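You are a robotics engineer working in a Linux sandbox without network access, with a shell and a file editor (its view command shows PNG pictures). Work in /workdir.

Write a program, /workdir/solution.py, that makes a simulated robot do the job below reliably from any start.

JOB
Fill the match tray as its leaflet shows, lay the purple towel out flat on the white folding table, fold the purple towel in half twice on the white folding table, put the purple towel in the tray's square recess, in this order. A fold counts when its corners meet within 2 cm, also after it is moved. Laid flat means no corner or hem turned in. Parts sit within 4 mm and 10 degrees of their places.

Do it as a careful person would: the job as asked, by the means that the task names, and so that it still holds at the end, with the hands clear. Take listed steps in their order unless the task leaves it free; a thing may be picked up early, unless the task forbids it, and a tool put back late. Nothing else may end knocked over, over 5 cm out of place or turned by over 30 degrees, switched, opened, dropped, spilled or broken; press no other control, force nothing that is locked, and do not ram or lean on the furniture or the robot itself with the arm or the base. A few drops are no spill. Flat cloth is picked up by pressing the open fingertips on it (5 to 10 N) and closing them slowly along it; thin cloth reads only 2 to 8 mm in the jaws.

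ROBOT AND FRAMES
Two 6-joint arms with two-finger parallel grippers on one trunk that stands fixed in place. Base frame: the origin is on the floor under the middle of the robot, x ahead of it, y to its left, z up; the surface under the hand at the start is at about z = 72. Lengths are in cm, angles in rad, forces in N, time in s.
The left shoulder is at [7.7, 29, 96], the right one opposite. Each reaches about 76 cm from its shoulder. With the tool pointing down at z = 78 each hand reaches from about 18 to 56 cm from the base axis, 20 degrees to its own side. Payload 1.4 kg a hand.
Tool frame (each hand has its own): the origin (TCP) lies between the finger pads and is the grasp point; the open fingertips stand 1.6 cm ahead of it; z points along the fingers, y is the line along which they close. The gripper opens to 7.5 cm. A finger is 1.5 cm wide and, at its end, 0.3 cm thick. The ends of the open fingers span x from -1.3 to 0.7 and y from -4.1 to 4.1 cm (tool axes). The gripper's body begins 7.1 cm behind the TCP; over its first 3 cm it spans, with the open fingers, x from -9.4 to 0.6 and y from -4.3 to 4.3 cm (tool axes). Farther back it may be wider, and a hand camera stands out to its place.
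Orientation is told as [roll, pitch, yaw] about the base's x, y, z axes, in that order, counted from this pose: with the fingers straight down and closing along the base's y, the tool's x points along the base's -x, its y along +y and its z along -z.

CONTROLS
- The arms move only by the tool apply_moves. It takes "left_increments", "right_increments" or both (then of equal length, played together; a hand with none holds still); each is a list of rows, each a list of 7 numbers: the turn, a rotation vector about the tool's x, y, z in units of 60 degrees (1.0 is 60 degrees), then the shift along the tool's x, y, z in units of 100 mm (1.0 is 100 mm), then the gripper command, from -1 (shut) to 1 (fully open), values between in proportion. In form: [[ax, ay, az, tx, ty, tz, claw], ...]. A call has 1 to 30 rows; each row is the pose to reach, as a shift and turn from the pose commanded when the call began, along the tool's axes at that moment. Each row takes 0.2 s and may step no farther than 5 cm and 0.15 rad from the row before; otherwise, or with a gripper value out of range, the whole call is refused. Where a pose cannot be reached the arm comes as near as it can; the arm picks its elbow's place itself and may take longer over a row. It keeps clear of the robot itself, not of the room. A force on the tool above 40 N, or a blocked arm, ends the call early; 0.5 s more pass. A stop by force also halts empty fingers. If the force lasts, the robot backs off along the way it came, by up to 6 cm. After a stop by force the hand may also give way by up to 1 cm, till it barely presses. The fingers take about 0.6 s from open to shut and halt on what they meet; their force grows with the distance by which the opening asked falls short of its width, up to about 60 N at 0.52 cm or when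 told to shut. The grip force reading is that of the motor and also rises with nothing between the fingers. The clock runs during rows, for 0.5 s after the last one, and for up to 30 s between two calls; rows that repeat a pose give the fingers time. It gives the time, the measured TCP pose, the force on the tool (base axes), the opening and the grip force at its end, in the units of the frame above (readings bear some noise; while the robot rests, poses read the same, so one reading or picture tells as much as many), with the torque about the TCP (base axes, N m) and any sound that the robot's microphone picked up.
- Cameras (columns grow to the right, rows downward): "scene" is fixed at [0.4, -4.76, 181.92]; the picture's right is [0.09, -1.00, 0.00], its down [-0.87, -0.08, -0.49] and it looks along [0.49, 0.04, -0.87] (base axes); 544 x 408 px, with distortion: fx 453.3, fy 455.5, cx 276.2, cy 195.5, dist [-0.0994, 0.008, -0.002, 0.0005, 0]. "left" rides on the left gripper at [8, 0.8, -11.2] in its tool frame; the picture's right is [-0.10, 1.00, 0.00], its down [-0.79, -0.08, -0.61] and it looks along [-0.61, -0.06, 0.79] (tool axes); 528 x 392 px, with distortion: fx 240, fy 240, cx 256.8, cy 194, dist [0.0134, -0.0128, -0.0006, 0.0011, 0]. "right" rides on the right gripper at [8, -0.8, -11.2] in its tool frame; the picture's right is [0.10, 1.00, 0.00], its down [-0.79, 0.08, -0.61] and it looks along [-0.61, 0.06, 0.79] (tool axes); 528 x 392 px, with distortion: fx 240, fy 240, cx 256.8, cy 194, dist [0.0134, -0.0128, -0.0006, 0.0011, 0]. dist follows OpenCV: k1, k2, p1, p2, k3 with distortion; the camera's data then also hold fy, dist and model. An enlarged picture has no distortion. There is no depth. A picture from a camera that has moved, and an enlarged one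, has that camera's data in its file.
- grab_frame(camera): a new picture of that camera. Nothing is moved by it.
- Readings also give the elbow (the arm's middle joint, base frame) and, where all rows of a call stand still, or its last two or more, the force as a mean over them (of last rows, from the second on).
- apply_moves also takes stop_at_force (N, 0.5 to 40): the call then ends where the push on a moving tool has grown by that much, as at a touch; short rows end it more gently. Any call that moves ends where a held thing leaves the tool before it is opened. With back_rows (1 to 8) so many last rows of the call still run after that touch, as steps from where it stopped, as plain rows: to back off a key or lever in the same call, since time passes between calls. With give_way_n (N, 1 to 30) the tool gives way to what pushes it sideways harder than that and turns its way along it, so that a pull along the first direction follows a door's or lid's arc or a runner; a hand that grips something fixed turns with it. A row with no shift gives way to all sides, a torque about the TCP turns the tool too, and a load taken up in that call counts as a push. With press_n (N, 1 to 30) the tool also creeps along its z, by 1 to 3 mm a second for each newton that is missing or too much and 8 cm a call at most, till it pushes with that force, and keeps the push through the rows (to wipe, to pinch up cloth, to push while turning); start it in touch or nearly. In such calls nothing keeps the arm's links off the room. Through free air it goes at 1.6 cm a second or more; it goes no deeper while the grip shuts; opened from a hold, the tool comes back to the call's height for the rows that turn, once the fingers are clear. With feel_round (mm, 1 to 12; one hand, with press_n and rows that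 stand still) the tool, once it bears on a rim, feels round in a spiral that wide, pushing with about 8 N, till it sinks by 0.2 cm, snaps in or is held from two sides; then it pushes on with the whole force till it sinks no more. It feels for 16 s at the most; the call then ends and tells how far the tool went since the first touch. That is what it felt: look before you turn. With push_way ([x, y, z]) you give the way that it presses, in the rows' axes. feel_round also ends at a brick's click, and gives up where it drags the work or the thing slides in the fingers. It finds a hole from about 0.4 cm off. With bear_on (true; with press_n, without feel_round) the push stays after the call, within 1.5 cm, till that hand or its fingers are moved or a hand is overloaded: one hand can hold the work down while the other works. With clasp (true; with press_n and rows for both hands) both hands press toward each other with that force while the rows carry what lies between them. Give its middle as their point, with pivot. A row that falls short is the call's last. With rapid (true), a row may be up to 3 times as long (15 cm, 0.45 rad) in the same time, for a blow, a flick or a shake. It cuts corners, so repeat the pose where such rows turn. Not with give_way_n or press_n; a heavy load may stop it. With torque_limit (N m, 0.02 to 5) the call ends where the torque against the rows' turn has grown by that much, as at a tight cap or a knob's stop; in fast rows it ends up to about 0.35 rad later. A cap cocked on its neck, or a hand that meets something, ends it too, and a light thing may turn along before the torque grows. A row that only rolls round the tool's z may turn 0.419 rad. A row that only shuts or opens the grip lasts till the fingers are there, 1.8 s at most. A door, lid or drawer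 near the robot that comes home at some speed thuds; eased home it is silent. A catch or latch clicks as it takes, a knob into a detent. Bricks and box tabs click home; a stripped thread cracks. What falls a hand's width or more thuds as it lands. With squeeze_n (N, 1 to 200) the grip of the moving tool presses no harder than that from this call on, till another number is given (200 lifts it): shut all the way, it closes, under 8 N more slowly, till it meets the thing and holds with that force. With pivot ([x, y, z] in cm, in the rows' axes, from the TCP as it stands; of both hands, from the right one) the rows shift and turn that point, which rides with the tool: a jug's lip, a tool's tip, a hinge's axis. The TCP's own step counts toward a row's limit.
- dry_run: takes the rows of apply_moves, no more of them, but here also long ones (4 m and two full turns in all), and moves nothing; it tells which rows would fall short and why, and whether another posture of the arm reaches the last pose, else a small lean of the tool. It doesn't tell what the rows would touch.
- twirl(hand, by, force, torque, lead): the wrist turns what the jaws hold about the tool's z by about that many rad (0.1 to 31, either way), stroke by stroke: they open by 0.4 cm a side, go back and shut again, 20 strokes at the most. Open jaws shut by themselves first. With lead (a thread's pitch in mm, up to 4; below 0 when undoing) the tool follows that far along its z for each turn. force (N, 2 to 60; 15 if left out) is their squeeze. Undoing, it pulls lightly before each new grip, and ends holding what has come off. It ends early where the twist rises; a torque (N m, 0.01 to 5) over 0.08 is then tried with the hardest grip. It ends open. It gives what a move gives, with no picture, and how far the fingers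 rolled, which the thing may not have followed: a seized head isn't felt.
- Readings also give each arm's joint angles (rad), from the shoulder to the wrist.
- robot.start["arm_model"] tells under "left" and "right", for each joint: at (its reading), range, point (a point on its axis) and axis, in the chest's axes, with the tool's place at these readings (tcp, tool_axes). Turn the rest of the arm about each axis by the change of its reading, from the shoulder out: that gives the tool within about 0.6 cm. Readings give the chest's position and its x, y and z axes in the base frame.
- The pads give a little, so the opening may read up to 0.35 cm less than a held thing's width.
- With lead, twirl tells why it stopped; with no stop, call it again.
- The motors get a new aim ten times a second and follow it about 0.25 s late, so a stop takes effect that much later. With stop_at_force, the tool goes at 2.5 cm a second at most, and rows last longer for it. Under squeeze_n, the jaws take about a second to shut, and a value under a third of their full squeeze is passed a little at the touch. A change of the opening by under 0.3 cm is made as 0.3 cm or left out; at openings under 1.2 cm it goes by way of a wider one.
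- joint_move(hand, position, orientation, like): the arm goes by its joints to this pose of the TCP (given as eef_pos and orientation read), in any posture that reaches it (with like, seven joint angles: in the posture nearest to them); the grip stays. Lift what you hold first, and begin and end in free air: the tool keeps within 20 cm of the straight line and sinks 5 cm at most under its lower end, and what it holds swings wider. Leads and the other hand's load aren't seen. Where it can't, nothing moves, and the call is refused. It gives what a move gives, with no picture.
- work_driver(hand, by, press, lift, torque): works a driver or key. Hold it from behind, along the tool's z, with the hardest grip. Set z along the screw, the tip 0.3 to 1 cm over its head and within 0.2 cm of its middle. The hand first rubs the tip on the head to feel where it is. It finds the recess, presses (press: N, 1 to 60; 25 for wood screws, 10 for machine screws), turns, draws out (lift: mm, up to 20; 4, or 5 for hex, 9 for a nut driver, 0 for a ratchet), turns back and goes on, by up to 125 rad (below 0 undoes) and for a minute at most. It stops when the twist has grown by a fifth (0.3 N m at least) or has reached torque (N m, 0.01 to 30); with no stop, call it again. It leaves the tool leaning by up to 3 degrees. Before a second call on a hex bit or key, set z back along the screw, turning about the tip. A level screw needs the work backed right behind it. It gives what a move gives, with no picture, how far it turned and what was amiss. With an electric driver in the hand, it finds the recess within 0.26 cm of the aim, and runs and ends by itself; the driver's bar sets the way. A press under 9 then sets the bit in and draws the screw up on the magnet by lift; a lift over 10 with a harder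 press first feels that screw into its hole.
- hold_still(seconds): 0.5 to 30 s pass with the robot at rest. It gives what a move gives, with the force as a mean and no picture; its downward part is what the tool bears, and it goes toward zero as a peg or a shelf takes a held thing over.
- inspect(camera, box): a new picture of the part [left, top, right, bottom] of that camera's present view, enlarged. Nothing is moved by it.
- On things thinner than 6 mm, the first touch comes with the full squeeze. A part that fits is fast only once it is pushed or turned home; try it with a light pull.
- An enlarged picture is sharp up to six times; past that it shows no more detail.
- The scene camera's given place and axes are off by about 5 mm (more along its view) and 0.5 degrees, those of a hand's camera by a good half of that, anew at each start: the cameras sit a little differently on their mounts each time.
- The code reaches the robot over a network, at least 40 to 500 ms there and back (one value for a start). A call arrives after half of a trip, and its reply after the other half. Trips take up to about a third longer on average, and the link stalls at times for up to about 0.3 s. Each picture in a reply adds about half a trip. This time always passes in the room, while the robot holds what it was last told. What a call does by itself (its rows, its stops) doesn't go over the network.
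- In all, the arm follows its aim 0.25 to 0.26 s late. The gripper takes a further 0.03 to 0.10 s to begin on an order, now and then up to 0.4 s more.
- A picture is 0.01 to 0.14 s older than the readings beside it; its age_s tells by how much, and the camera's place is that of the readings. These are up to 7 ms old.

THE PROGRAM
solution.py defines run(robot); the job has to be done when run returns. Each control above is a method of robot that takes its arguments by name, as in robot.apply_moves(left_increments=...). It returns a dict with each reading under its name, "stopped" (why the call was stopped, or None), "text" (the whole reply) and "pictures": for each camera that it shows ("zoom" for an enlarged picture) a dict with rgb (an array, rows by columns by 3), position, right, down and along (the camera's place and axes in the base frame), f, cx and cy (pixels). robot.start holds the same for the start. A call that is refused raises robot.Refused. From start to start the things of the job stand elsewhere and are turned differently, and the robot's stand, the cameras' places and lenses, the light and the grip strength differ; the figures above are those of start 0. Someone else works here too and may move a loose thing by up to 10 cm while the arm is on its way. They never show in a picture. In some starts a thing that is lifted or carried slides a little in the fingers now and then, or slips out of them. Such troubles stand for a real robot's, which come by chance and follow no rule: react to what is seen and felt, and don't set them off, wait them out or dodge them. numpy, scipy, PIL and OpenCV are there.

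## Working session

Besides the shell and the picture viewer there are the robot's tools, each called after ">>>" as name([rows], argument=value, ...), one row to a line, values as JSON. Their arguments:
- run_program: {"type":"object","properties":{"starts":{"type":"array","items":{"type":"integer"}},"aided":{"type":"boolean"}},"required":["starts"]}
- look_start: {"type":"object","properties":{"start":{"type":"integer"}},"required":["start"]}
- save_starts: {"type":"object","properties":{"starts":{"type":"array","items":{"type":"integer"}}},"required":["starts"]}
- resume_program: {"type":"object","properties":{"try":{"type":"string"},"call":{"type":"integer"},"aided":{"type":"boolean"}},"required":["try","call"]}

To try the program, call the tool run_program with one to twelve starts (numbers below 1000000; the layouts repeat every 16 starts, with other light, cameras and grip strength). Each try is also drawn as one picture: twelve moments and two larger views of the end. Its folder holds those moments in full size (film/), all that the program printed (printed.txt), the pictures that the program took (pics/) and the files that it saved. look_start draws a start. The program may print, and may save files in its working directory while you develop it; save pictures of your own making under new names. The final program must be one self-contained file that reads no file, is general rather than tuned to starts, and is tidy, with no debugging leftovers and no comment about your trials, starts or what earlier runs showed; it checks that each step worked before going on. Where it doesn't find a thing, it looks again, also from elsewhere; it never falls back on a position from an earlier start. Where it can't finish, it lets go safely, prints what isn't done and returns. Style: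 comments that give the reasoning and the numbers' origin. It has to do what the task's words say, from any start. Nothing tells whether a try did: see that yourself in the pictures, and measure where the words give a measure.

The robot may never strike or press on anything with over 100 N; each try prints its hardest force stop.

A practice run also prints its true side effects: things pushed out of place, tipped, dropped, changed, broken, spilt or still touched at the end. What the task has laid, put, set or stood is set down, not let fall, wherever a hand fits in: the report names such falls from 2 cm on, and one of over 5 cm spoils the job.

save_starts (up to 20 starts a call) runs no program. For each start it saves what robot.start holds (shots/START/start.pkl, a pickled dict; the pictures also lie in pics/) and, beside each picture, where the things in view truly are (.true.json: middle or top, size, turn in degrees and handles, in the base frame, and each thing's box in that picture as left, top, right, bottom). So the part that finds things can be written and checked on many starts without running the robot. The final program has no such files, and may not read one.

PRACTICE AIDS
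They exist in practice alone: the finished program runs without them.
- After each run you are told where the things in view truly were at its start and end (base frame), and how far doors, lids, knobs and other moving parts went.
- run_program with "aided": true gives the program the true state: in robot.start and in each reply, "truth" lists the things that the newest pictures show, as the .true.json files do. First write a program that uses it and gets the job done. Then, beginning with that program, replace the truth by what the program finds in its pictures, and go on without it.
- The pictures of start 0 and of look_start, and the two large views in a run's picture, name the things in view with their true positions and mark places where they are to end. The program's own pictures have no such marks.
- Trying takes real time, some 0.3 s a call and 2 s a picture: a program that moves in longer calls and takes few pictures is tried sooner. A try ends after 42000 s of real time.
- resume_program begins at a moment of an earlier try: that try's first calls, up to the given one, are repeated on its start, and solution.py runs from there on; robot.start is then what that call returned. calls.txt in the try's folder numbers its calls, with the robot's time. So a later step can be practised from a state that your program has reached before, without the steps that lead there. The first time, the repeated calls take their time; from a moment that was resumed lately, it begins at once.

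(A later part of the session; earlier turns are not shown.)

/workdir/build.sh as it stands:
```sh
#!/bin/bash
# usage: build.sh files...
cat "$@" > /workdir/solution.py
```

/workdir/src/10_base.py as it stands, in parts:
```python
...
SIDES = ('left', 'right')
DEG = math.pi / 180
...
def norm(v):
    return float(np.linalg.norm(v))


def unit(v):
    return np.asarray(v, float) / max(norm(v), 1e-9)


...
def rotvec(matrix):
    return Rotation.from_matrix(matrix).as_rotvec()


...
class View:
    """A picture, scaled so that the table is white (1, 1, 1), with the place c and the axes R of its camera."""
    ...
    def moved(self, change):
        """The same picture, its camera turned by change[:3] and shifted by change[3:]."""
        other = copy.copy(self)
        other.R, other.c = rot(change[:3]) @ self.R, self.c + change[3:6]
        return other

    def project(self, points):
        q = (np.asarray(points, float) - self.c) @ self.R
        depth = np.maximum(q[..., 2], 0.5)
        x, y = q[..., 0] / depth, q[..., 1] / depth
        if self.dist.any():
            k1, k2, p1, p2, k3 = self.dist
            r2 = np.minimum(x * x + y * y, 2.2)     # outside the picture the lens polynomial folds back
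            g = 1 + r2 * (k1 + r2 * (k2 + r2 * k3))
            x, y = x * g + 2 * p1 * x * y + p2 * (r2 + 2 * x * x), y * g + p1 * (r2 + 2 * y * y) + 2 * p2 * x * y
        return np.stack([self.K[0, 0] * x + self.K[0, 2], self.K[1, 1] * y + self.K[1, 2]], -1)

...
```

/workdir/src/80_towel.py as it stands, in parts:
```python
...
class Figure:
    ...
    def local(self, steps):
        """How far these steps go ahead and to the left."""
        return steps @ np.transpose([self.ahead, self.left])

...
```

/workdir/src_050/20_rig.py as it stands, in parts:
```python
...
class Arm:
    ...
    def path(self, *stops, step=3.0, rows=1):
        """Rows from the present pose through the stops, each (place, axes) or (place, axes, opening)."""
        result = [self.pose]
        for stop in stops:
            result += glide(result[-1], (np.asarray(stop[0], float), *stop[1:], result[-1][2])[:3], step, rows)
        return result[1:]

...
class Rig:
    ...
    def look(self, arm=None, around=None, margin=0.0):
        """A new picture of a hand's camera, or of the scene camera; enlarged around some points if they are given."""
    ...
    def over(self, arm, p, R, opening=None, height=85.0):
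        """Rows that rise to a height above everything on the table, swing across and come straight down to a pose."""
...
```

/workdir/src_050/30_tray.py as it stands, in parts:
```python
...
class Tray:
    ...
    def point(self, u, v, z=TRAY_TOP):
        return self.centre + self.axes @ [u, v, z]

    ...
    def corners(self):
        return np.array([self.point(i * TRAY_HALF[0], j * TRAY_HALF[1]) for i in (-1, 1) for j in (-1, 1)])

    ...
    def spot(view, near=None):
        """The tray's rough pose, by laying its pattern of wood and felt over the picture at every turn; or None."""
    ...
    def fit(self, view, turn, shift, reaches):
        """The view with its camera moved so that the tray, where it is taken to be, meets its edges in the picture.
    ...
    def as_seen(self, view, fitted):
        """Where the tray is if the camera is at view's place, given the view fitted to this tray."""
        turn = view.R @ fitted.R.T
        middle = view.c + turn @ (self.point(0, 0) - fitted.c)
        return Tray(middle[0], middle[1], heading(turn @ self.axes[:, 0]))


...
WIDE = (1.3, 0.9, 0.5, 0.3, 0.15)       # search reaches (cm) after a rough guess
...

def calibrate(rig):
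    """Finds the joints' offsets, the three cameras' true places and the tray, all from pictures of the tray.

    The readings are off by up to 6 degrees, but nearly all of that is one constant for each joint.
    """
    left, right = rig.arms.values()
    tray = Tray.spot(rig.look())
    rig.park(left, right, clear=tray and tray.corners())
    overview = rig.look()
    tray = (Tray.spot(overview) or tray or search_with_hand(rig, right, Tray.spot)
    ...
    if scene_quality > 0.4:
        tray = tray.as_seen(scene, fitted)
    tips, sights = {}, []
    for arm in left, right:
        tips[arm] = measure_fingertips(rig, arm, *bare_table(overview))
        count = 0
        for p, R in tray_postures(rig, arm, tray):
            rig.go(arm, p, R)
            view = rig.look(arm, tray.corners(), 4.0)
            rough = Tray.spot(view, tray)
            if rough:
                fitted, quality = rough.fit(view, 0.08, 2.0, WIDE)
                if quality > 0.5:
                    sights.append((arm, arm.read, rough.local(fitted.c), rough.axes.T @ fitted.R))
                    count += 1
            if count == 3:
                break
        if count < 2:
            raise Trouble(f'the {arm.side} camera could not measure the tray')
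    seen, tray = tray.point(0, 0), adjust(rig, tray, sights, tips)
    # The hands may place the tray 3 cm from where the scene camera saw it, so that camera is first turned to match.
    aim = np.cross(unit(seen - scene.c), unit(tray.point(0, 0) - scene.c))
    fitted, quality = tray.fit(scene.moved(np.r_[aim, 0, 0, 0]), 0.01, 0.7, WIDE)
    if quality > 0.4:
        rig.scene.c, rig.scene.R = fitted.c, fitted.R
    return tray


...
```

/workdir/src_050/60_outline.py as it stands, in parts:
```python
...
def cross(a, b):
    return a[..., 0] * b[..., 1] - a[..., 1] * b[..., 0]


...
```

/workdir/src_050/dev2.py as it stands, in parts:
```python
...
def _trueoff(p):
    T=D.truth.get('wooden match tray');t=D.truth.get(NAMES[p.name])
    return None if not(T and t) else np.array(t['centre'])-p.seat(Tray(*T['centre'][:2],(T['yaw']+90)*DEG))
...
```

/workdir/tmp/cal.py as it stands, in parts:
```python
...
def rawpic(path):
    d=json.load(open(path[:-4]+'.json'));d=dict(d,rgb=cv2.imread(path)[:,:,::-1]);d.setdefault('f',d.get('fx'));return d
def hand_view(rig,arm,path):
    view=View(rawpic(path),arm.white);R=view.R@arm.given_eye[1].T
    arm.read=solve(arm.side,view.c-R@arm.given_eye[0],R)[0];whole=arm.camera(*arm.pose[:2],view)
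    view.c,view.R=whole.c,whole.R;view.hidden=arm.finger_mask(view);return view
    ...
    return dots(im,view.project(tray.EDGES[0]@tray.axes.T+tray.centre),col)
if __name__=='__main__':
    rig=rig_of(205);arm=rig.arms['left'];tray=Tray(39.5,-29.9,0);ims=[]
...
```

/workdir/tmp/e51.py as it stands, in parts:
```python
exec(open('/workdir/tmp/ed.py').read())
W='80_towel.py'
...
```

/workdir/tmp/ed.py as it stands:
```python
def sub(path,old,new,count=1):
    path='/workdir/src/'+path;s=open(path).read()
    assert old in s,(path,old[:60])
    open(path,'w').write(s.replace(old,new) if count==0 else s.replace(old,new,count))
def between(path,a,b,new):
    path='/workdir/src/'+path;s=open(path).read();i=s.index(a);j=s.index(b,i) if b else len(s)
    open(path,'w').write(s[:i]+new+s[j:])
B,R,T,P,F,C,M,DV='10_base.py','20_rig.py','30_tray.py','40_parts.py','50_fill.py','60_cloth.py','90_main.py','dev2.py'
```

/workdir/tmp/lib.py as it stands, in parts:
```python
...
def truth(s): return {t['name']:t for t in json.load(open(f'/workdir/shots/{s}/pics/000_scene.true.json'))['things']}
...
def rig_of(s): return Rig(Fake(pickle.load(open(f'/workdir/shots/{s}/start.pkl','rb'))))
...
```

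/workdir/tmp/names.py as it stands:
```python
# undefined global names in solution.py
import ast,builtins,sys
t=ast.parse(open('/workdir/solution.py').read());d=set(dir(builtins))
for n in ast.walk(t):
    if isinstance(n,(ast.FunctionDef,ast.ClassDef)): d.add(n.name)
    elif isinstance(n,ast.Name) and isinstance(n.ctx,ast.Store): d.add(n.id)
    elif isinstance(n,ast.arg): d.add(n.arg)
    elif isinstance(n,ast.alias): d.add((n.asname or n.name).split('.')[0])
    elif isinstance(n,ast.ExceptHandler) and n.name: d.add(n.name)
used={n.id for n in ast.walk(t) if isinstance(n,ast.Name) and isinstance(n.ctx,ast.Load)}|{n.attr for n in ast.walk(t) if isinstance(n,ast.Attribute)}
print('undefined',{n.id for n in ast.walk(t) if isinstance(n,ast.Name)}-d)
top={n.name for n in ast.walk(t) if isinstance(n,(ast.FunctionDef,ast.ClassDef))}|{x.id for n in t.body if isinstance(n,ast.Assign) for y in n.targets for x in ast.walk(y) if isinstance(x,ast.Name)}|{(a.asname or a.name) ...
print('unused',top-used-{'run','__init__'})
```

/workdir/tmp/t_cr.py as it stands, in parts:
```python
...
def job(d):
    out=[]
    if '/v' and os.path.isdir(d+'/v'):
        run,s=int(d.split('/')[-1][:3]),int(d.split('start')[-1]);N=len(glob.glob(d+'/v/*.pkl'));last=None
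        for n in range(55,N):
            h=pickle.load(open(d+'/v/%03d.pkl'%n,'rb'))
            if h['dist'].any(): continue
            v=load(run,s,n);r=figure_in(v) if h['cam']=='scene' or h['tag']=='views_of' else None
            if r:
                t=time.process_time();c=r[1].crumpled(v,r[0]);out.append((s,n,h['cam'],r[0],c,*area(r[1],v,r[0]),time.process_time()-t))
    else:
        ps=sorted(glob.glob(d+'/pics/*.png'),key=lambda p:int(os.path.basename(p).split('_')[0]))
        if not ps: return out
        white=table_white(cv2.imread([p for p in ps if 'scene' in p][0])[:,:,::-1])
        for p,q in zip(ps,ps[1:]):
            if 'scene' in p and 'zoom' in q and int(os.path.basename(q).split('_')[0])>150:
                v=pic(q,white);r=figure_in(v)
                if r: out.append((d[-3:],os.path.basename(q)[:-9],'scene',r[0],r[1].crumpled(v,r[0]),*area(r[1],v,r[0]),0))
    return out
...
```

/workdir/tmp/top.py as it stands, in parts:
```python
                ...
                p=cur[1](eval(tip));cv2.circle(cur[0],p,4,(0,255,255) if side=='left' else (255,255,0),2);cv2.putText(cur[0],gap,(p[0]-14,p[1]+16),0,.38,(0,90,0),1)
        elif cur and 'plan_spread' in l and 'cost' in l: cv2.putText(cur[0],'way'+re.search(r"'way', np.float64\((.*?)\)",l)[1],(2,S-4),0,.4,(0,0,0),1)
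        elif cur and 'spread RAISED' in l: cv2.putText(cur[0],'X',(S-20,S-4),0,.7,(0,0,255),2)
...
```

View /workdir/tmp/a.png

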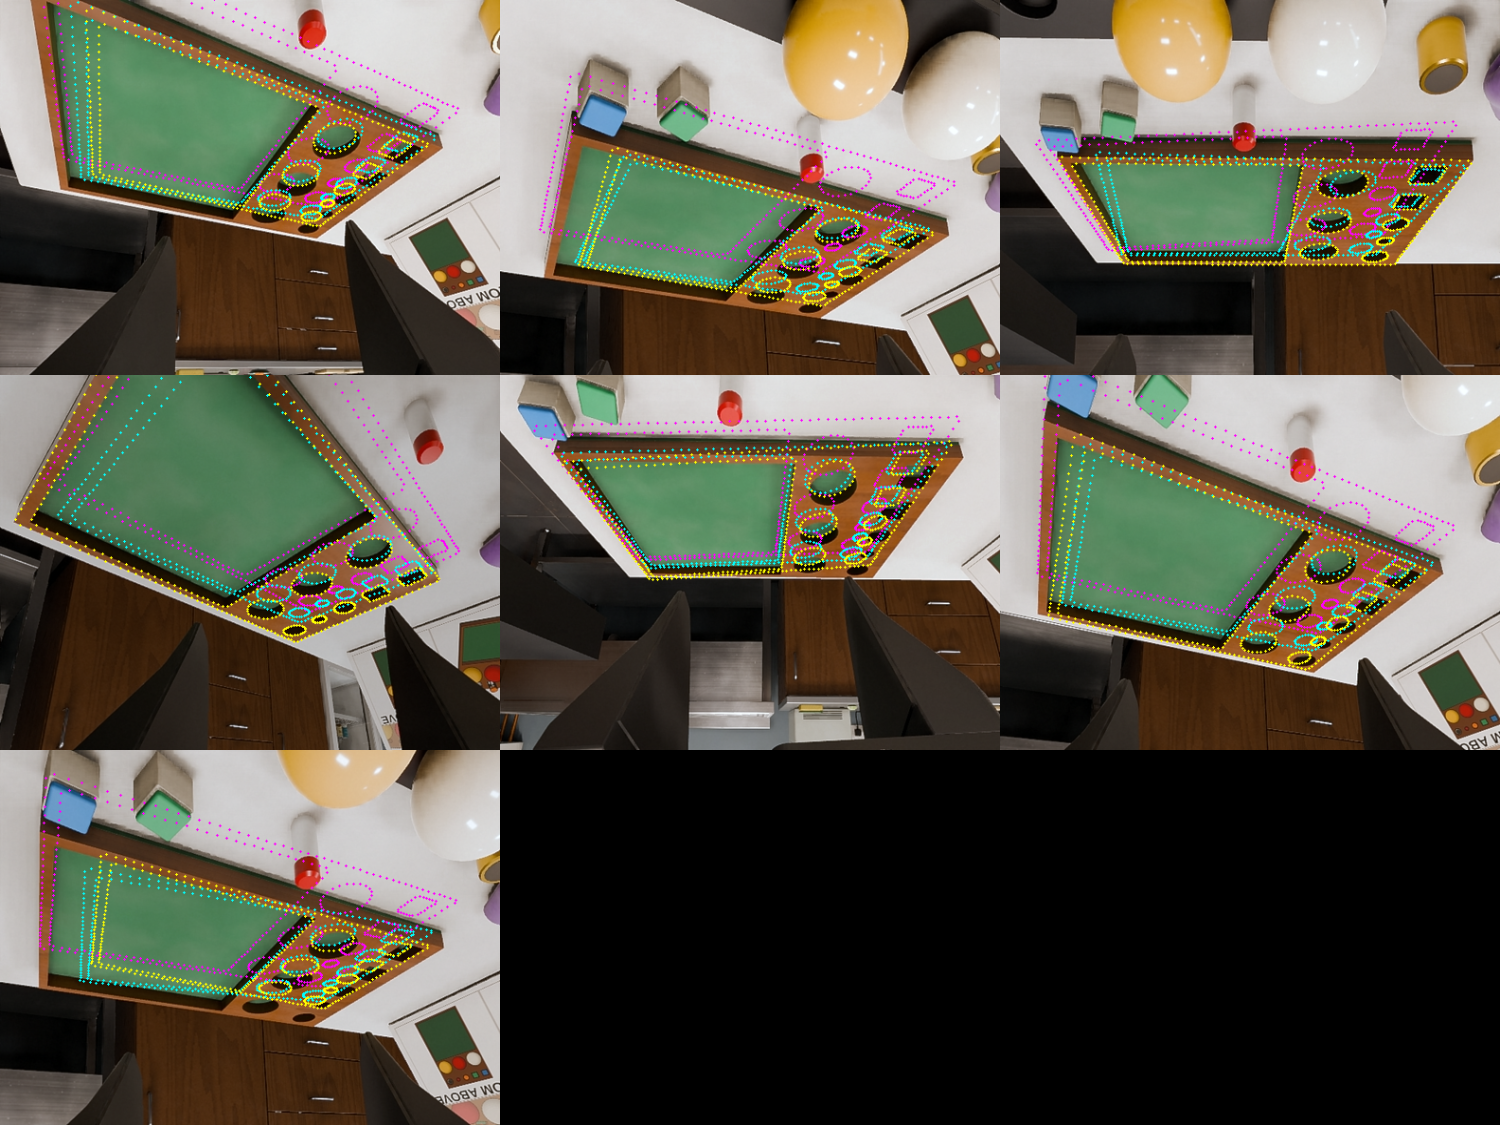

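>>> save_starts(starts=[192,193,195,196,197,198,199,200,201,202,203,204,206,207,208,209,211,212,213,214])

```text
shots/192: start.pkl, pics/000_scene.true.json, pics/000_right.true.json, pics/000_left.true.json
shots/193: start.pkl, pics/000_scene.true.json, pics/000_right.true.json, pics/000_left.true.json
shots/195: start.pkl, pics/000_scene.true.json, pics/000_right.true.json, pics/000_left.true.json
shots/196: start.pkl, pics/000_scene.true.json, pics/000_right.true.json, pics/000_left.true.json
shots/197: start.pkl, pics/000_scene.true.json, pics/000_right.true.json, pics/000_left.true.json
shots/198: start.pkl, pics/000_scene.true.json, pics/000_right.true.json, pics/000_left.true.json
shots/199: start.pkl, pics/000_scene.true.json, pics/000_right.true.json, pics/000_left.true.json
shots/200: start.pkl, pics/000_scene.true.json, pics/000_right.true.json, pics/000_left.true.json
shots/201: start.pkl, pics/000_scene.true.json, pics/000_right.true.json, pics/000_left.true.json
shots/202: start.pkl, pics/000_scene.true.json, pics/000_right.true.json, pics/000_left.true.json
shots/203: start.pkl, pics/000_scene.true.json, pics/000_right.true.json, pics/000_left.true.json
shots/204: start.pkl, pics/000_scene.true.json, pics/000_right.true.json, pics/000_left.true.json
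shots/206: start.pkl, pics/000_scene.true.json, pics/000_right.true.json, pics/000_left.true.json
shots/207: start.pkl, pics/000_scene.true.json, pics/000_right.true.json, pics/000_left.true.json
shots/208: start.pkl, pics/000_scene.true.json, pics/000_right.true.json, pics/000_left.true.json
shots/209: start.pkl, pics/000_scene.true.json, pics/000_right.true.json, pics/000_left.true.json
shots/211: start.pkl, pics/000_scene.true.json, pics/000_right.true.json, pics/000_left.true.json
shots/212: start.pkl, pics/000_scene.true.json, pics/000_right.true.json, pics/000_left.true.json
shots/213: start.pkl, pics/000_scene.true.json, pics/000_right.true.json, pics/000_left.true.json
shots/214: start.pkl, pics/000_scene.true.json, pics/000_right.true.json, pics/000_left.true.json
```

```bash
cd /workdir && nproc && for s in 203 204 207 213; do echo $s; ls runs/051_start$s/pics | grep png | head -16 | tr '\n' ' '; echo; done; sed -n 279,332p src/20_rig.py
```

```text
2
203
000_left.png 000_right.png 000_scene.png 001_scene.png 004_scene.png 005_zoom.png 009_zoom.png 011_left.png 014_zoom.png 016_zoom.png 026_zoom.png 028_zoom.png 031_zoom.png 033_zoom.png 036_right.png 039_scene.png 
204
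000_left.png 000_right.png 000_scene.png 001_scene.png 004_scene.png 005_zoom.png 011_zoom.png 013_zoom.png 016_zoom.png 018_zoom.png 025_zoom.png 027_zoom.png 029_right.png 032_right.png 034_scene.png 035_zoom.png 
207
000_left.png 000_right.png 000_scene.png 001_scene.png 004_scene.png 005_zoom.png 012_zoom.png 014_zoom.png 017_zoom.png 019_zoom.png 022_zoom.png 024_zoom.png 032_zoom.png 035_zoom.png 037_right.png 040_right.png 
213
000_left.png 000_right.png 000_scene.png 001_scene.png 004_scene.png 005_zoom.png 010_zoom.png 013_zoom.png 015_zoom.png 018_zoom.png 026_zoom.png 029_zoom.png 031_right.png 034_right.png 036_scene.png 037_zoom.png 

    def park(self, *arms, clear=None):
        """Swings arms out to their own sides; given points, to where they hide the least of the ground between them."""
        paths = {}
        for arm in arms:
            yaws = np.array([70, 40, 5, 120] if clear is not None else [70]) * DEG * (1 if arm.side == 'left' else -1)
            poses = [(at(SHOULDER[arm.side] + 26 * toward(yaw), 97.0), attitude(yaw, 10 * DEG)) for yaw in yaws]
            if clear is not None:
                ground = np.zeros(self.scene.rgb.shape[:2], np.uint8)
                cv2.fillConvexPoly(ground, cv2.convexHull(self.scene.project(clear).astype(np.int32)), 1)
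                poses.sort(key=lambda pose: round(
                    20 * (ground & self.arms_mask(self.scene, {arm: arm.joints(*pose)[0]})).sum()
                    / max(ground.sum(), 1)))
            if norm(poses[0][0] - arm.pose[0]) > 2:
                paths[arm] = self.over(arm, *poses[0])
        if paths:
            self.move(in_turns(paths)[1])

    def over(self, arm, p, R, opening=None, height=85.0):
        """Rows that rise to a height above everything on the table, swing across and come straight down to a pose."""
        def aloft(place, axes):
            stops = [place + max(0.0, height - place[2]) * way_up(axes)]
            if stops[0][0] < 32 and stops[0][2] < 92:
                stops.append(np.array([32, *stops[0][1:]]))     # the hand turns only where it can't meet the shelf
            return stops

        start, p = arm.pose, np.asarray(p, float)
        if norm((p - start[0])[:2]) < 3 and norm(rotvec(R.T @ start[1])) < 0.2:
            return arm.path((p, R, start[2] if opening is None else opening))
        rows = arm.path(*[(stop, start[1]) for stop in aloft(*start[:2]) if norm(stop - start[0]) > 1])
        *down, top = [p] + [stop for stop in aloft(p, R) if norm(stop - p) > 0.5]
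        rows += arm.swing(top, R, opening, rows[-1] if rows else None)
        for stop in reversed(down):
            rows += glide(rows[-1], (stop, R, rows[-1][2]), 2.5, 2)
        return rows

    def go(self, arm, p, R, opening=None, height=85.0):
        """Takes one arm to a pose by way of free air, after parking the other one."""
        self.park(*(other for other in self.arms.values() if other is not arm))
        self.renew(arm)
        return self.move({arm: self.over(arm, p, R, opening, height)})

    def grip(self, openings, rows=1, **options):
        """Moves only the fingers, {arm: opening}."""
        return self.play({arm: [(*arm.command, opening)] * rows for arm, opening in openings.items()}, True, options)


def way_up(R):
    """The step for each cm of rise: straight up, but out from under the shelf if the fingers lean toward the robot."""
    return np.array([max(0.0, R[0, 2] / R[2, 2]), 0.0, 1.0])


def halfway(a, b):
    return (a[0] + b[0]) / 2, a[1] @ rot(rotvec(a[1].T @ b[1]) / 2), b[2]
```

```bash
cd /workdir && cat > tmp/e52.py <<'EOF'
exec(open('/workdir/tmp/ed.py').read())
sub(B,'''    def project(self, points):
''','''    def aimed(self, seen, true):
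        """The same picture, its camera turned so that what seemed to be at one point is toward another."""
        return self.moved(np.r_[np.cross(unit(seen - self.c), unit(true - self.c)), 0, 0, 0])

    def project(self, points):
''')
sub(T,'''def calibrate(rig):
''','''def camera_by_tray(view, tray):
    """The place and axes of a hand's camera in the tray's own axes, as its picture shows them; or None.

    Before calibration its place is known far better than its aim. At a slant, 5 degrees of aim change the tray's size
    by a fifth, so after a poor fit the camera is turned onto the tray and the edges are sought anew.
    """
    best, result = 0.5, None
    for _ in range(3):
        rough = Tray.spot(view, tray)
        if rough is None:
            break
        fitted, quality = rough.fit(view, 0.08, 2.0, WIDE)
        if quality > best:
            best, result = quality, (rough.local(fitted.c), rough.axes.T @ fitted.R)
        if quality > 0.8:
            break
        view = view.aimed(rough.point(0, 0), tray.point(0, 0))
    return result


def calibrate(rig):
''')
sub(T,'''            view = rig.look(arm, tray.corners(), 4.0)
            rough = Tray.spot(view, tray)
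            if rough:
                fitted, quality = rough.fit(view, 0.08, 2.0, WIDE)
                if quality > 0.5:
                    sights.append((arm, arm.read, rough.local(fitted.c), rough.axes.T @ fitted.R))
                    count += 1
''','''            camera = camera_by_tray(rig.look(arm, tray.corners(), 4.0), tray)
            if camera:
                sights.append((arm, arm.read, *camera))
                count += 1
''')
sub(T,'''    aim = np.cross(unit(seen - scene.c), unit(tray.point(0, 0) - scene.c))
    fitted, quality = tray.fit(scene.moved(np.r_[aim, 0, 0, 0]), 0.01, 0.7, WIDE)
''','''    fitted, quality = tray.fit(scene.aimed(seen, tray.point(0, 0)), 0.01, 0.7, WIDE)
''')
EOF
cp -r src src_051 && python3 tmp/e52.py && cat > tmp/cal2.py <<'EOF'
exec(open('/workdir/tmp/cal.py').read().split("if __name__")[0])
from multiprocessing import Pool
cv2.setNumThreads(1)
def trace(view,tray,n=3):
    qs=[];res=[]
    for _ in range(n):
        rough=Tray.spot(view,tray)
        if rough is None: qs.append(-1);break
        fitted,q=rough.fit(view,0.08,2.0,WIDE);qs.append(round(q,2));res.append((q,rough.local(fitted.c),rough.axes.T@fitted.R))
        if q>0.8: break
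        view=view.aimed(rough.point(0,0),tray.point(0,0))
    return qs,res
def pictures(s):
    d=glob.glob('/workdir/runs/05[01]_start%d'%s)[0];rig=rig_of(s)
    ps=sorted(glob.glob(d+'/pics/*.png'),key=lambda p:int(os.path.basename(p).split('_')[0]));ps=[p for p in ps if not os.path.basename(p).startswith('000')]
    i=next(i for i,p in enumerate(ps) if 'zoom' in p);over=View(rawpic(ps[i-1]),rig.white);scene=View(rawpic(ps[i]),rig.white);scene.c,scene.R=rig.scene.c,rig.scene.R
    over.c,over.R=scene.c,scene.R
    tray=Tray.spot(over);fitted,q=tray.fit(scene,0.01,0.7,WIDE)
    if q>.4: tray=tray.as_seen(scene,fitted)
    side=-1;was=False;out=[]
    for p in ps[i+1:]:
        if 'scene' in p: break
        pic=rawpic(p);tip=pic['f']>520 and 'zoom' in p and pic['along'][2]<-.55
        if tip and not was: side+=1
        was=tip
        if not tip and side in(0,1): out.append((p,SIDES[side]))
    return rig,tray,out
def job(s):
    rig,tray,ps=pictures(s);t=truth(s).get('wooden match tray');lines=['%d tray %s %.1f q'%(s,tray.centre[:2],tray.yaw/DEG)]
    for p,side in ps:
        arm=rig.arms[side];view=hand_view(rig,arm,p);qs,res=trace(view,tray)
        if res:
            q,c,R=max(res,key=lambda r:r[0]);err=norm(rotvec(tray.axes@R@view.R.T))/DEG;lines.append('%s%s %s e%.1f'%(side[0],os.path.basename(p)[:3],qs,err))
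        else: lines.append('%s%s none'%(side[0],os.path.basename(p)[:3]))
    return ' | '.join(lines)
if __name__=='__main__':
    for l in Pool(2).imap(job,[205,207,192,193,195,196,197,198,199,200,201,202,203,204,206,208,209,211,212,213,214]): print(l.replace('np.float64',''),flush=True)
EOF
time python3 tmp/cal2.py
```

```text
205 tray [ 39.77 -30.17] 0.2 q | l010 [(0.22), (1.0)] e4.6 | l013 [(0.24), (0.87)] e4.5 | l015 [(0.28), (0.88)] e4.0 | l018 [(1.0)] e5.0 | l020 [(0.3), (0.98)] e4.4 | l023 [(0.23), (1.0)] e4.6 | l025 [(0.25), (0.87)] e4.6
207 tray [ 39.44 -35.2 ] -0.1 q | l014 [(0.99)] e4.9 | l017 [(0.07), (0.99)] e5.1 | l019 [(0.88)] e5.4 | l022 [(0.35), (0.98)] e5.0 | l024 [(1.0)] e5.3 | l032 none | l035 none | l037 none | l040 [(0.24), (0.13), (0.12)] e17.7
192 tray [ 39.55 -29.43] 0.5 q
193 tray [ 38.57 -33.78] 0.5 q | l014 [(1.0)] e1.9 | l017 [(0.87)] e1.8 | l019 [(0.88)] e1.6 | l027 none | l030 none | l032 [(0.97)] e1.9 | l035 [(1.0)] e1.7
195 tray [ 34.62 -20.6 ] -0.3 q | l011 [(0.99)] e0.6 | l014 [(0.88)] e0.6 | l016 [(1.0)] e0.7 | l026 none | l028 [(0.98)] e1.0 | l031 [(0.99)] e1.3 | l033 [(1.0)] e1.4
196 tray [ 38.89 -30.21] 0.3 q | l011 [(1.0)] e3.0 | l014 [(0.88)] e3.9 | l016 [(0.87)] e3.0 | l023 none | l025 [(0.98)] e1.7 | l027 [(0.99)] e1.9 | l030 [(0.99)] e1.6
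197 tray [ 35.02 -34.57] 0.6 q | l012 [(0.96)] e2.8 | l014 [(0.85)] e3.3 | l016 [(0.85)] e2.9 | l024 none | l027 none | l029 none | l032 [(1.0)] e1.3
198 tray [ 40.41 -31.52] -0.2 q | l010 [(0.94)] e3.1 | l013 [(0.92)] e3.2 | l015 [(0.84)] e3.2 | l025 none | l027 none | l030 none | l032 [(1.0)] e1.7
199 tray [ 33.97 -34.29] 0.6 q | l011 [(0.95)] e4.1 | l013 [(0.85)] e4.5 | l016 [(0.84)] e4.0 | l024 none | l026 none | l029 [(0.32), (0.99)] e1.5 | l031 [(1.0)] e1.3
200 tray [ 34.31 -33.36] -0.2 q | l014 [(1.0)] e2.1 | l016 [(0.87)] e2.6 | l019 [(0.88)] e2.0 | l027 none | l029 [(0.24), (0.09), (0.98)] e3.8 | l032 [(0.82)] e3.8 | l034 [(0.98)] e3.9
201 tray [ 39.47 -30.19] 0.0 q | l011 [(1.0)] e6.0 | l014 [(1.0)] e6.0 | l016 [(0.88)] e5.0 | l026 none | l028 none | l031 [(1.0)] e4.1 | l033 [(1.0)] e3.8
202 tray [ 40.43 -29.66] -0.2 q | l014 [(1.0)] e1.6 | l017 [(1.0)] e1.4 | l019 [(0.87)] e1.7 | l028 none | l031 none | l033 none | r038 [(0.99)] e3.2 | r041 [(0.96)] e3.4 | r043 [(0.95)] e3.3
203 tray [ 34.66 -20.07] -0.1 q | l011 [(1.0)] e2.5 | l014 [(0.88)] e2.6 | l016 [(0.87)] e2.5 | l026 none | r031 [(1.0)] e2.3 | r033 [(0.93)] e2.6 | r036 [(0.99)] e2.9
204 tray [ 35.94 -40.69] -0.5 q
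206 tray [ 40.85 -30.06] -0.2 q | l010 [(0.91)] e5.6 | l013 [(0.21), (0.91)] e5.8 | l015 [(0.83)] e6.0 | l018 [(0.62), (0.92)] e5.3 | l026 none | l029 none | l031 [(0.98)] e5.2 | l034 [(1.0)] e4.9
208 tray [ 39.02 -29.19] -0.1 q | l013 [(0.99)] e3.0 | l016 [(0.87)] e2.0 | l019 [(0.74), (0.96)] e3.1 | l027 none | l029 [(0.94)] e5.2 | l032 [(0.94)] e5.6 | l034 [(0.92)] e6.3
209 tray [ 40.38 -34.36] 0.2 q | l011 [(1.0)] e2.0 | l014 [(0.86)] e2.0 | l016 [(0.88)] e1.5 | l023 none | l025 none | l027 [(0.98)] e2.2 | l030 [(1.0)] e2.0
211 tray [ 34.38 -20.02] -0.2 q | l011 [(1.0)] e0.8 | l014 [(0.88)] e0.8 | l016 [(0.87)] e0.5 | l026 none | l028 [(0.96)] e1.4 | l030 [(0.99)] e1.5 | l033 [(0.99)] e1.5
212 tray [ 40.21 -29.73] -0.0 q | l011 [(1.0)] e3.0 | l014 [(1.0)] e3.2 | l016 [(0.88)] e4.1 | l026 none | l028 none | l031 [(0.99)] e2.2 | l033 [(1.0)] e2.1
213 tray [ 34.72 -34.43] -0.5 q | l013 [(1.0)] e1.9 | l015 [(0.87)] e2.6 | l018 [(0.88)] e1.8 | l026 none | l029 none | l031 none | l034 [(0.98)] e2.5
214 tray [ 40.78 -31.22] 0.3 q | l010 [(1.0)] e3.0 | l013 [(1.0)] e3.2 | l015 [(0.88)] e3.3 | l025 none | l027 none | l030 [(0.99)] e1.1 | l032 [(1.0)] e1.0
real	0m19.281s
user	0m35.293s
sys	0m0.913s
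```

```bash
cd /workdir && cat > tmp/cal3.py <<'EOF'
exec(open('/workdir/tmp/cal2.py').read().split("def job")[0])
def job(s):
    rig,tray,_=pictures(s);d=glob.glob('/workdir/runs/05[01]_start%d'%s)[0];rng=np.random.default_rng(s);out=[]
    ps=[p for p in sorted(glob.glob(d+'/pics/*.png'),key=lambda p:int(os.path.basename(p).split('_')[0])) if int(os.path.basename(p).split('_')[0])>6]
    for p in itertools.takewhile(lambda p:'scene' not in p,ps):
        pic=rawpic(p);R=np.array([pic['right'],pic['down'],pic['along']]).T;best=None
        for side in SIDES:      # the arm whose kinematics reach this camera pose and whose fit is good
            arm=rig.arms[side];view=hand_view(rig,arm,p)
            if norm(view.c-pic['position'])>4: continue
            qs,res=trace(view,tray)
            if res and max(qs)>.8 and (best is None or max(qs)>best[0]): best=max(qs),view,max(res,key=lambda r:r[0]),side
        if best is None: continue
        _,view,(q,c,Rt),side=best
        true=copy.copy(view);true.R=tray.axes@Rt
        for size in 5,7,9:
            v=true.moved(np.r_[unit(rng.normal(size=3))*size*DEG,0,0,0]);qs,res=trace(v,tray);r=camera_by_tray(v,tray)
            out.append((size,qs[0]>.5,r is not None,r and norm(r[0]-c),res and qs[0]>.5 and norm(res[0][1]-c)))
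    return out
if __name__=='__main__':
    R=sum(Pool(2).map(job,[205,207,192,193,195,196,197,198,199,200,201,202,203,204,206,208,209,211,212,213,214]),[])
    for size in 5,7,9:
        Q=[r for r in R if r[0]==size];e=[r[3] for r in Q if r[2]];e0=[r[4] for r in Q if r[1]]
        print(size,'deg:',len(Q),'old ok',sum(r[1] for r in Q),'new ok',sum(r[2] for r in Q),'place error new',np.percentile(e,[50,95,100]),'old',np.percentile(e0,[50,95,100]))
EOF
time python3 tmp/cal3.py; grep -n -i "force\|stop" runs/051_start207/calls.txt | head
```

```text
5 deg: 130 old ok 126 new ok 129 place error new [0.01 0.02 0.12] old [0.01 0.02 1.7 ]
7 deg: 130 old ok 117 new ok 129 place error new [0.01 0.02 0.05] old [0.01 0.02 0.05]
9 deg: 130 old ok 96 new ok 127 place error new [0.01 0.02 0.99] old [0.01 0.02 0.99]
real	1m39.087s
user	2m58.168s
sys	0m1.441s
```

```bash
cd /workdir && ./build.sh src/[1-9]0_*.py && python3 -m py_compile solution.py && python3 tmp/names.py && python3 tmp/t_step.py 1 | tail -2 && cp solution.py final_052.py && diff final_051.py solution.py
```

```text
undefined set()
unused set()
In the recess the corners lie 1.6 cm apart.
finished 2 {'site': [np.float64(0.19264216380976484), 9, 9], 'x': [np.float64(0.15326246791700604), np.float64(2.146981458361104), np.float64(3.0275723677123674)]}
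177a178,181
>     def aimed(self, seen, true):
>         """The same picture, its camera turned so that what seemed to be at one point is toward another."""
>         return self.moved(np.r_[np.cross(unit(seen - self.c), unit(true - self.c)), 0, 0, 0])
> 
831a836,855
> def camera_by_tray(view, tray):
>     """The place and axes of a hand's camera in the tray's own axes, as its picture shows them; or None.
> 
>     Before calibration its place is known far better than its aim. At a slant, 5 degrees of aim change the tray's size
>     by a fifth, so after a poor fit the camera is turned onto the tray and the edges are sought anew.
>     """
>     best, result = 0.5, None
>     for _ in range(3):
>         rough = Tray.spot(view, tray)
>         if rough is None:
>             break
>         fitted, quality = rough.fit(view, 0.08, 2.0, WIDE)
>         if quality > best:
>             best, result = quality, (rough.local(fitted.c), rough.axes.T @ fitted.R)
>         if quality > 0.8:
>             break
>         view = view.aimed(rough.point(0, 0), tray.point(0, 0))
>     return result
> 
> 
855,861c879,882
<             view = rig.look(arm, tray.corners(), 4.0)
<             rough = Tray.spot(view, tray)
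<             if rough:
<                 fitted, quality = rough.fit(view, 0.08, 2.0, WIDE)
<                 if quality > 0.5:
<                     sights.append((arm, arm.read, rough.local(fitted.c), rough.axes.T @ fitted.R))
<                     count += 1
---
>             camera = camera_by_tray(rig.look(arm, tray.corners(), 4.0), tray)
>             if camera:
>                 sights.append((arm, arm.read, *camera))
>                 count += 1
868,869c889
<     aim = np.cross(unit(seen - scene.c), unit(tray.point(0, 0) - scene.c))
<     fitted, quality = tray.fit(scene.moved(np.r_[aim, 0, 0, 0]), 0.01, 0.7, WIDE)
---
>     fitted, quality = tray.fit(scene.aimed(seen, tray.point(0, 0)), 0.01, 0.7, WIDE)
```

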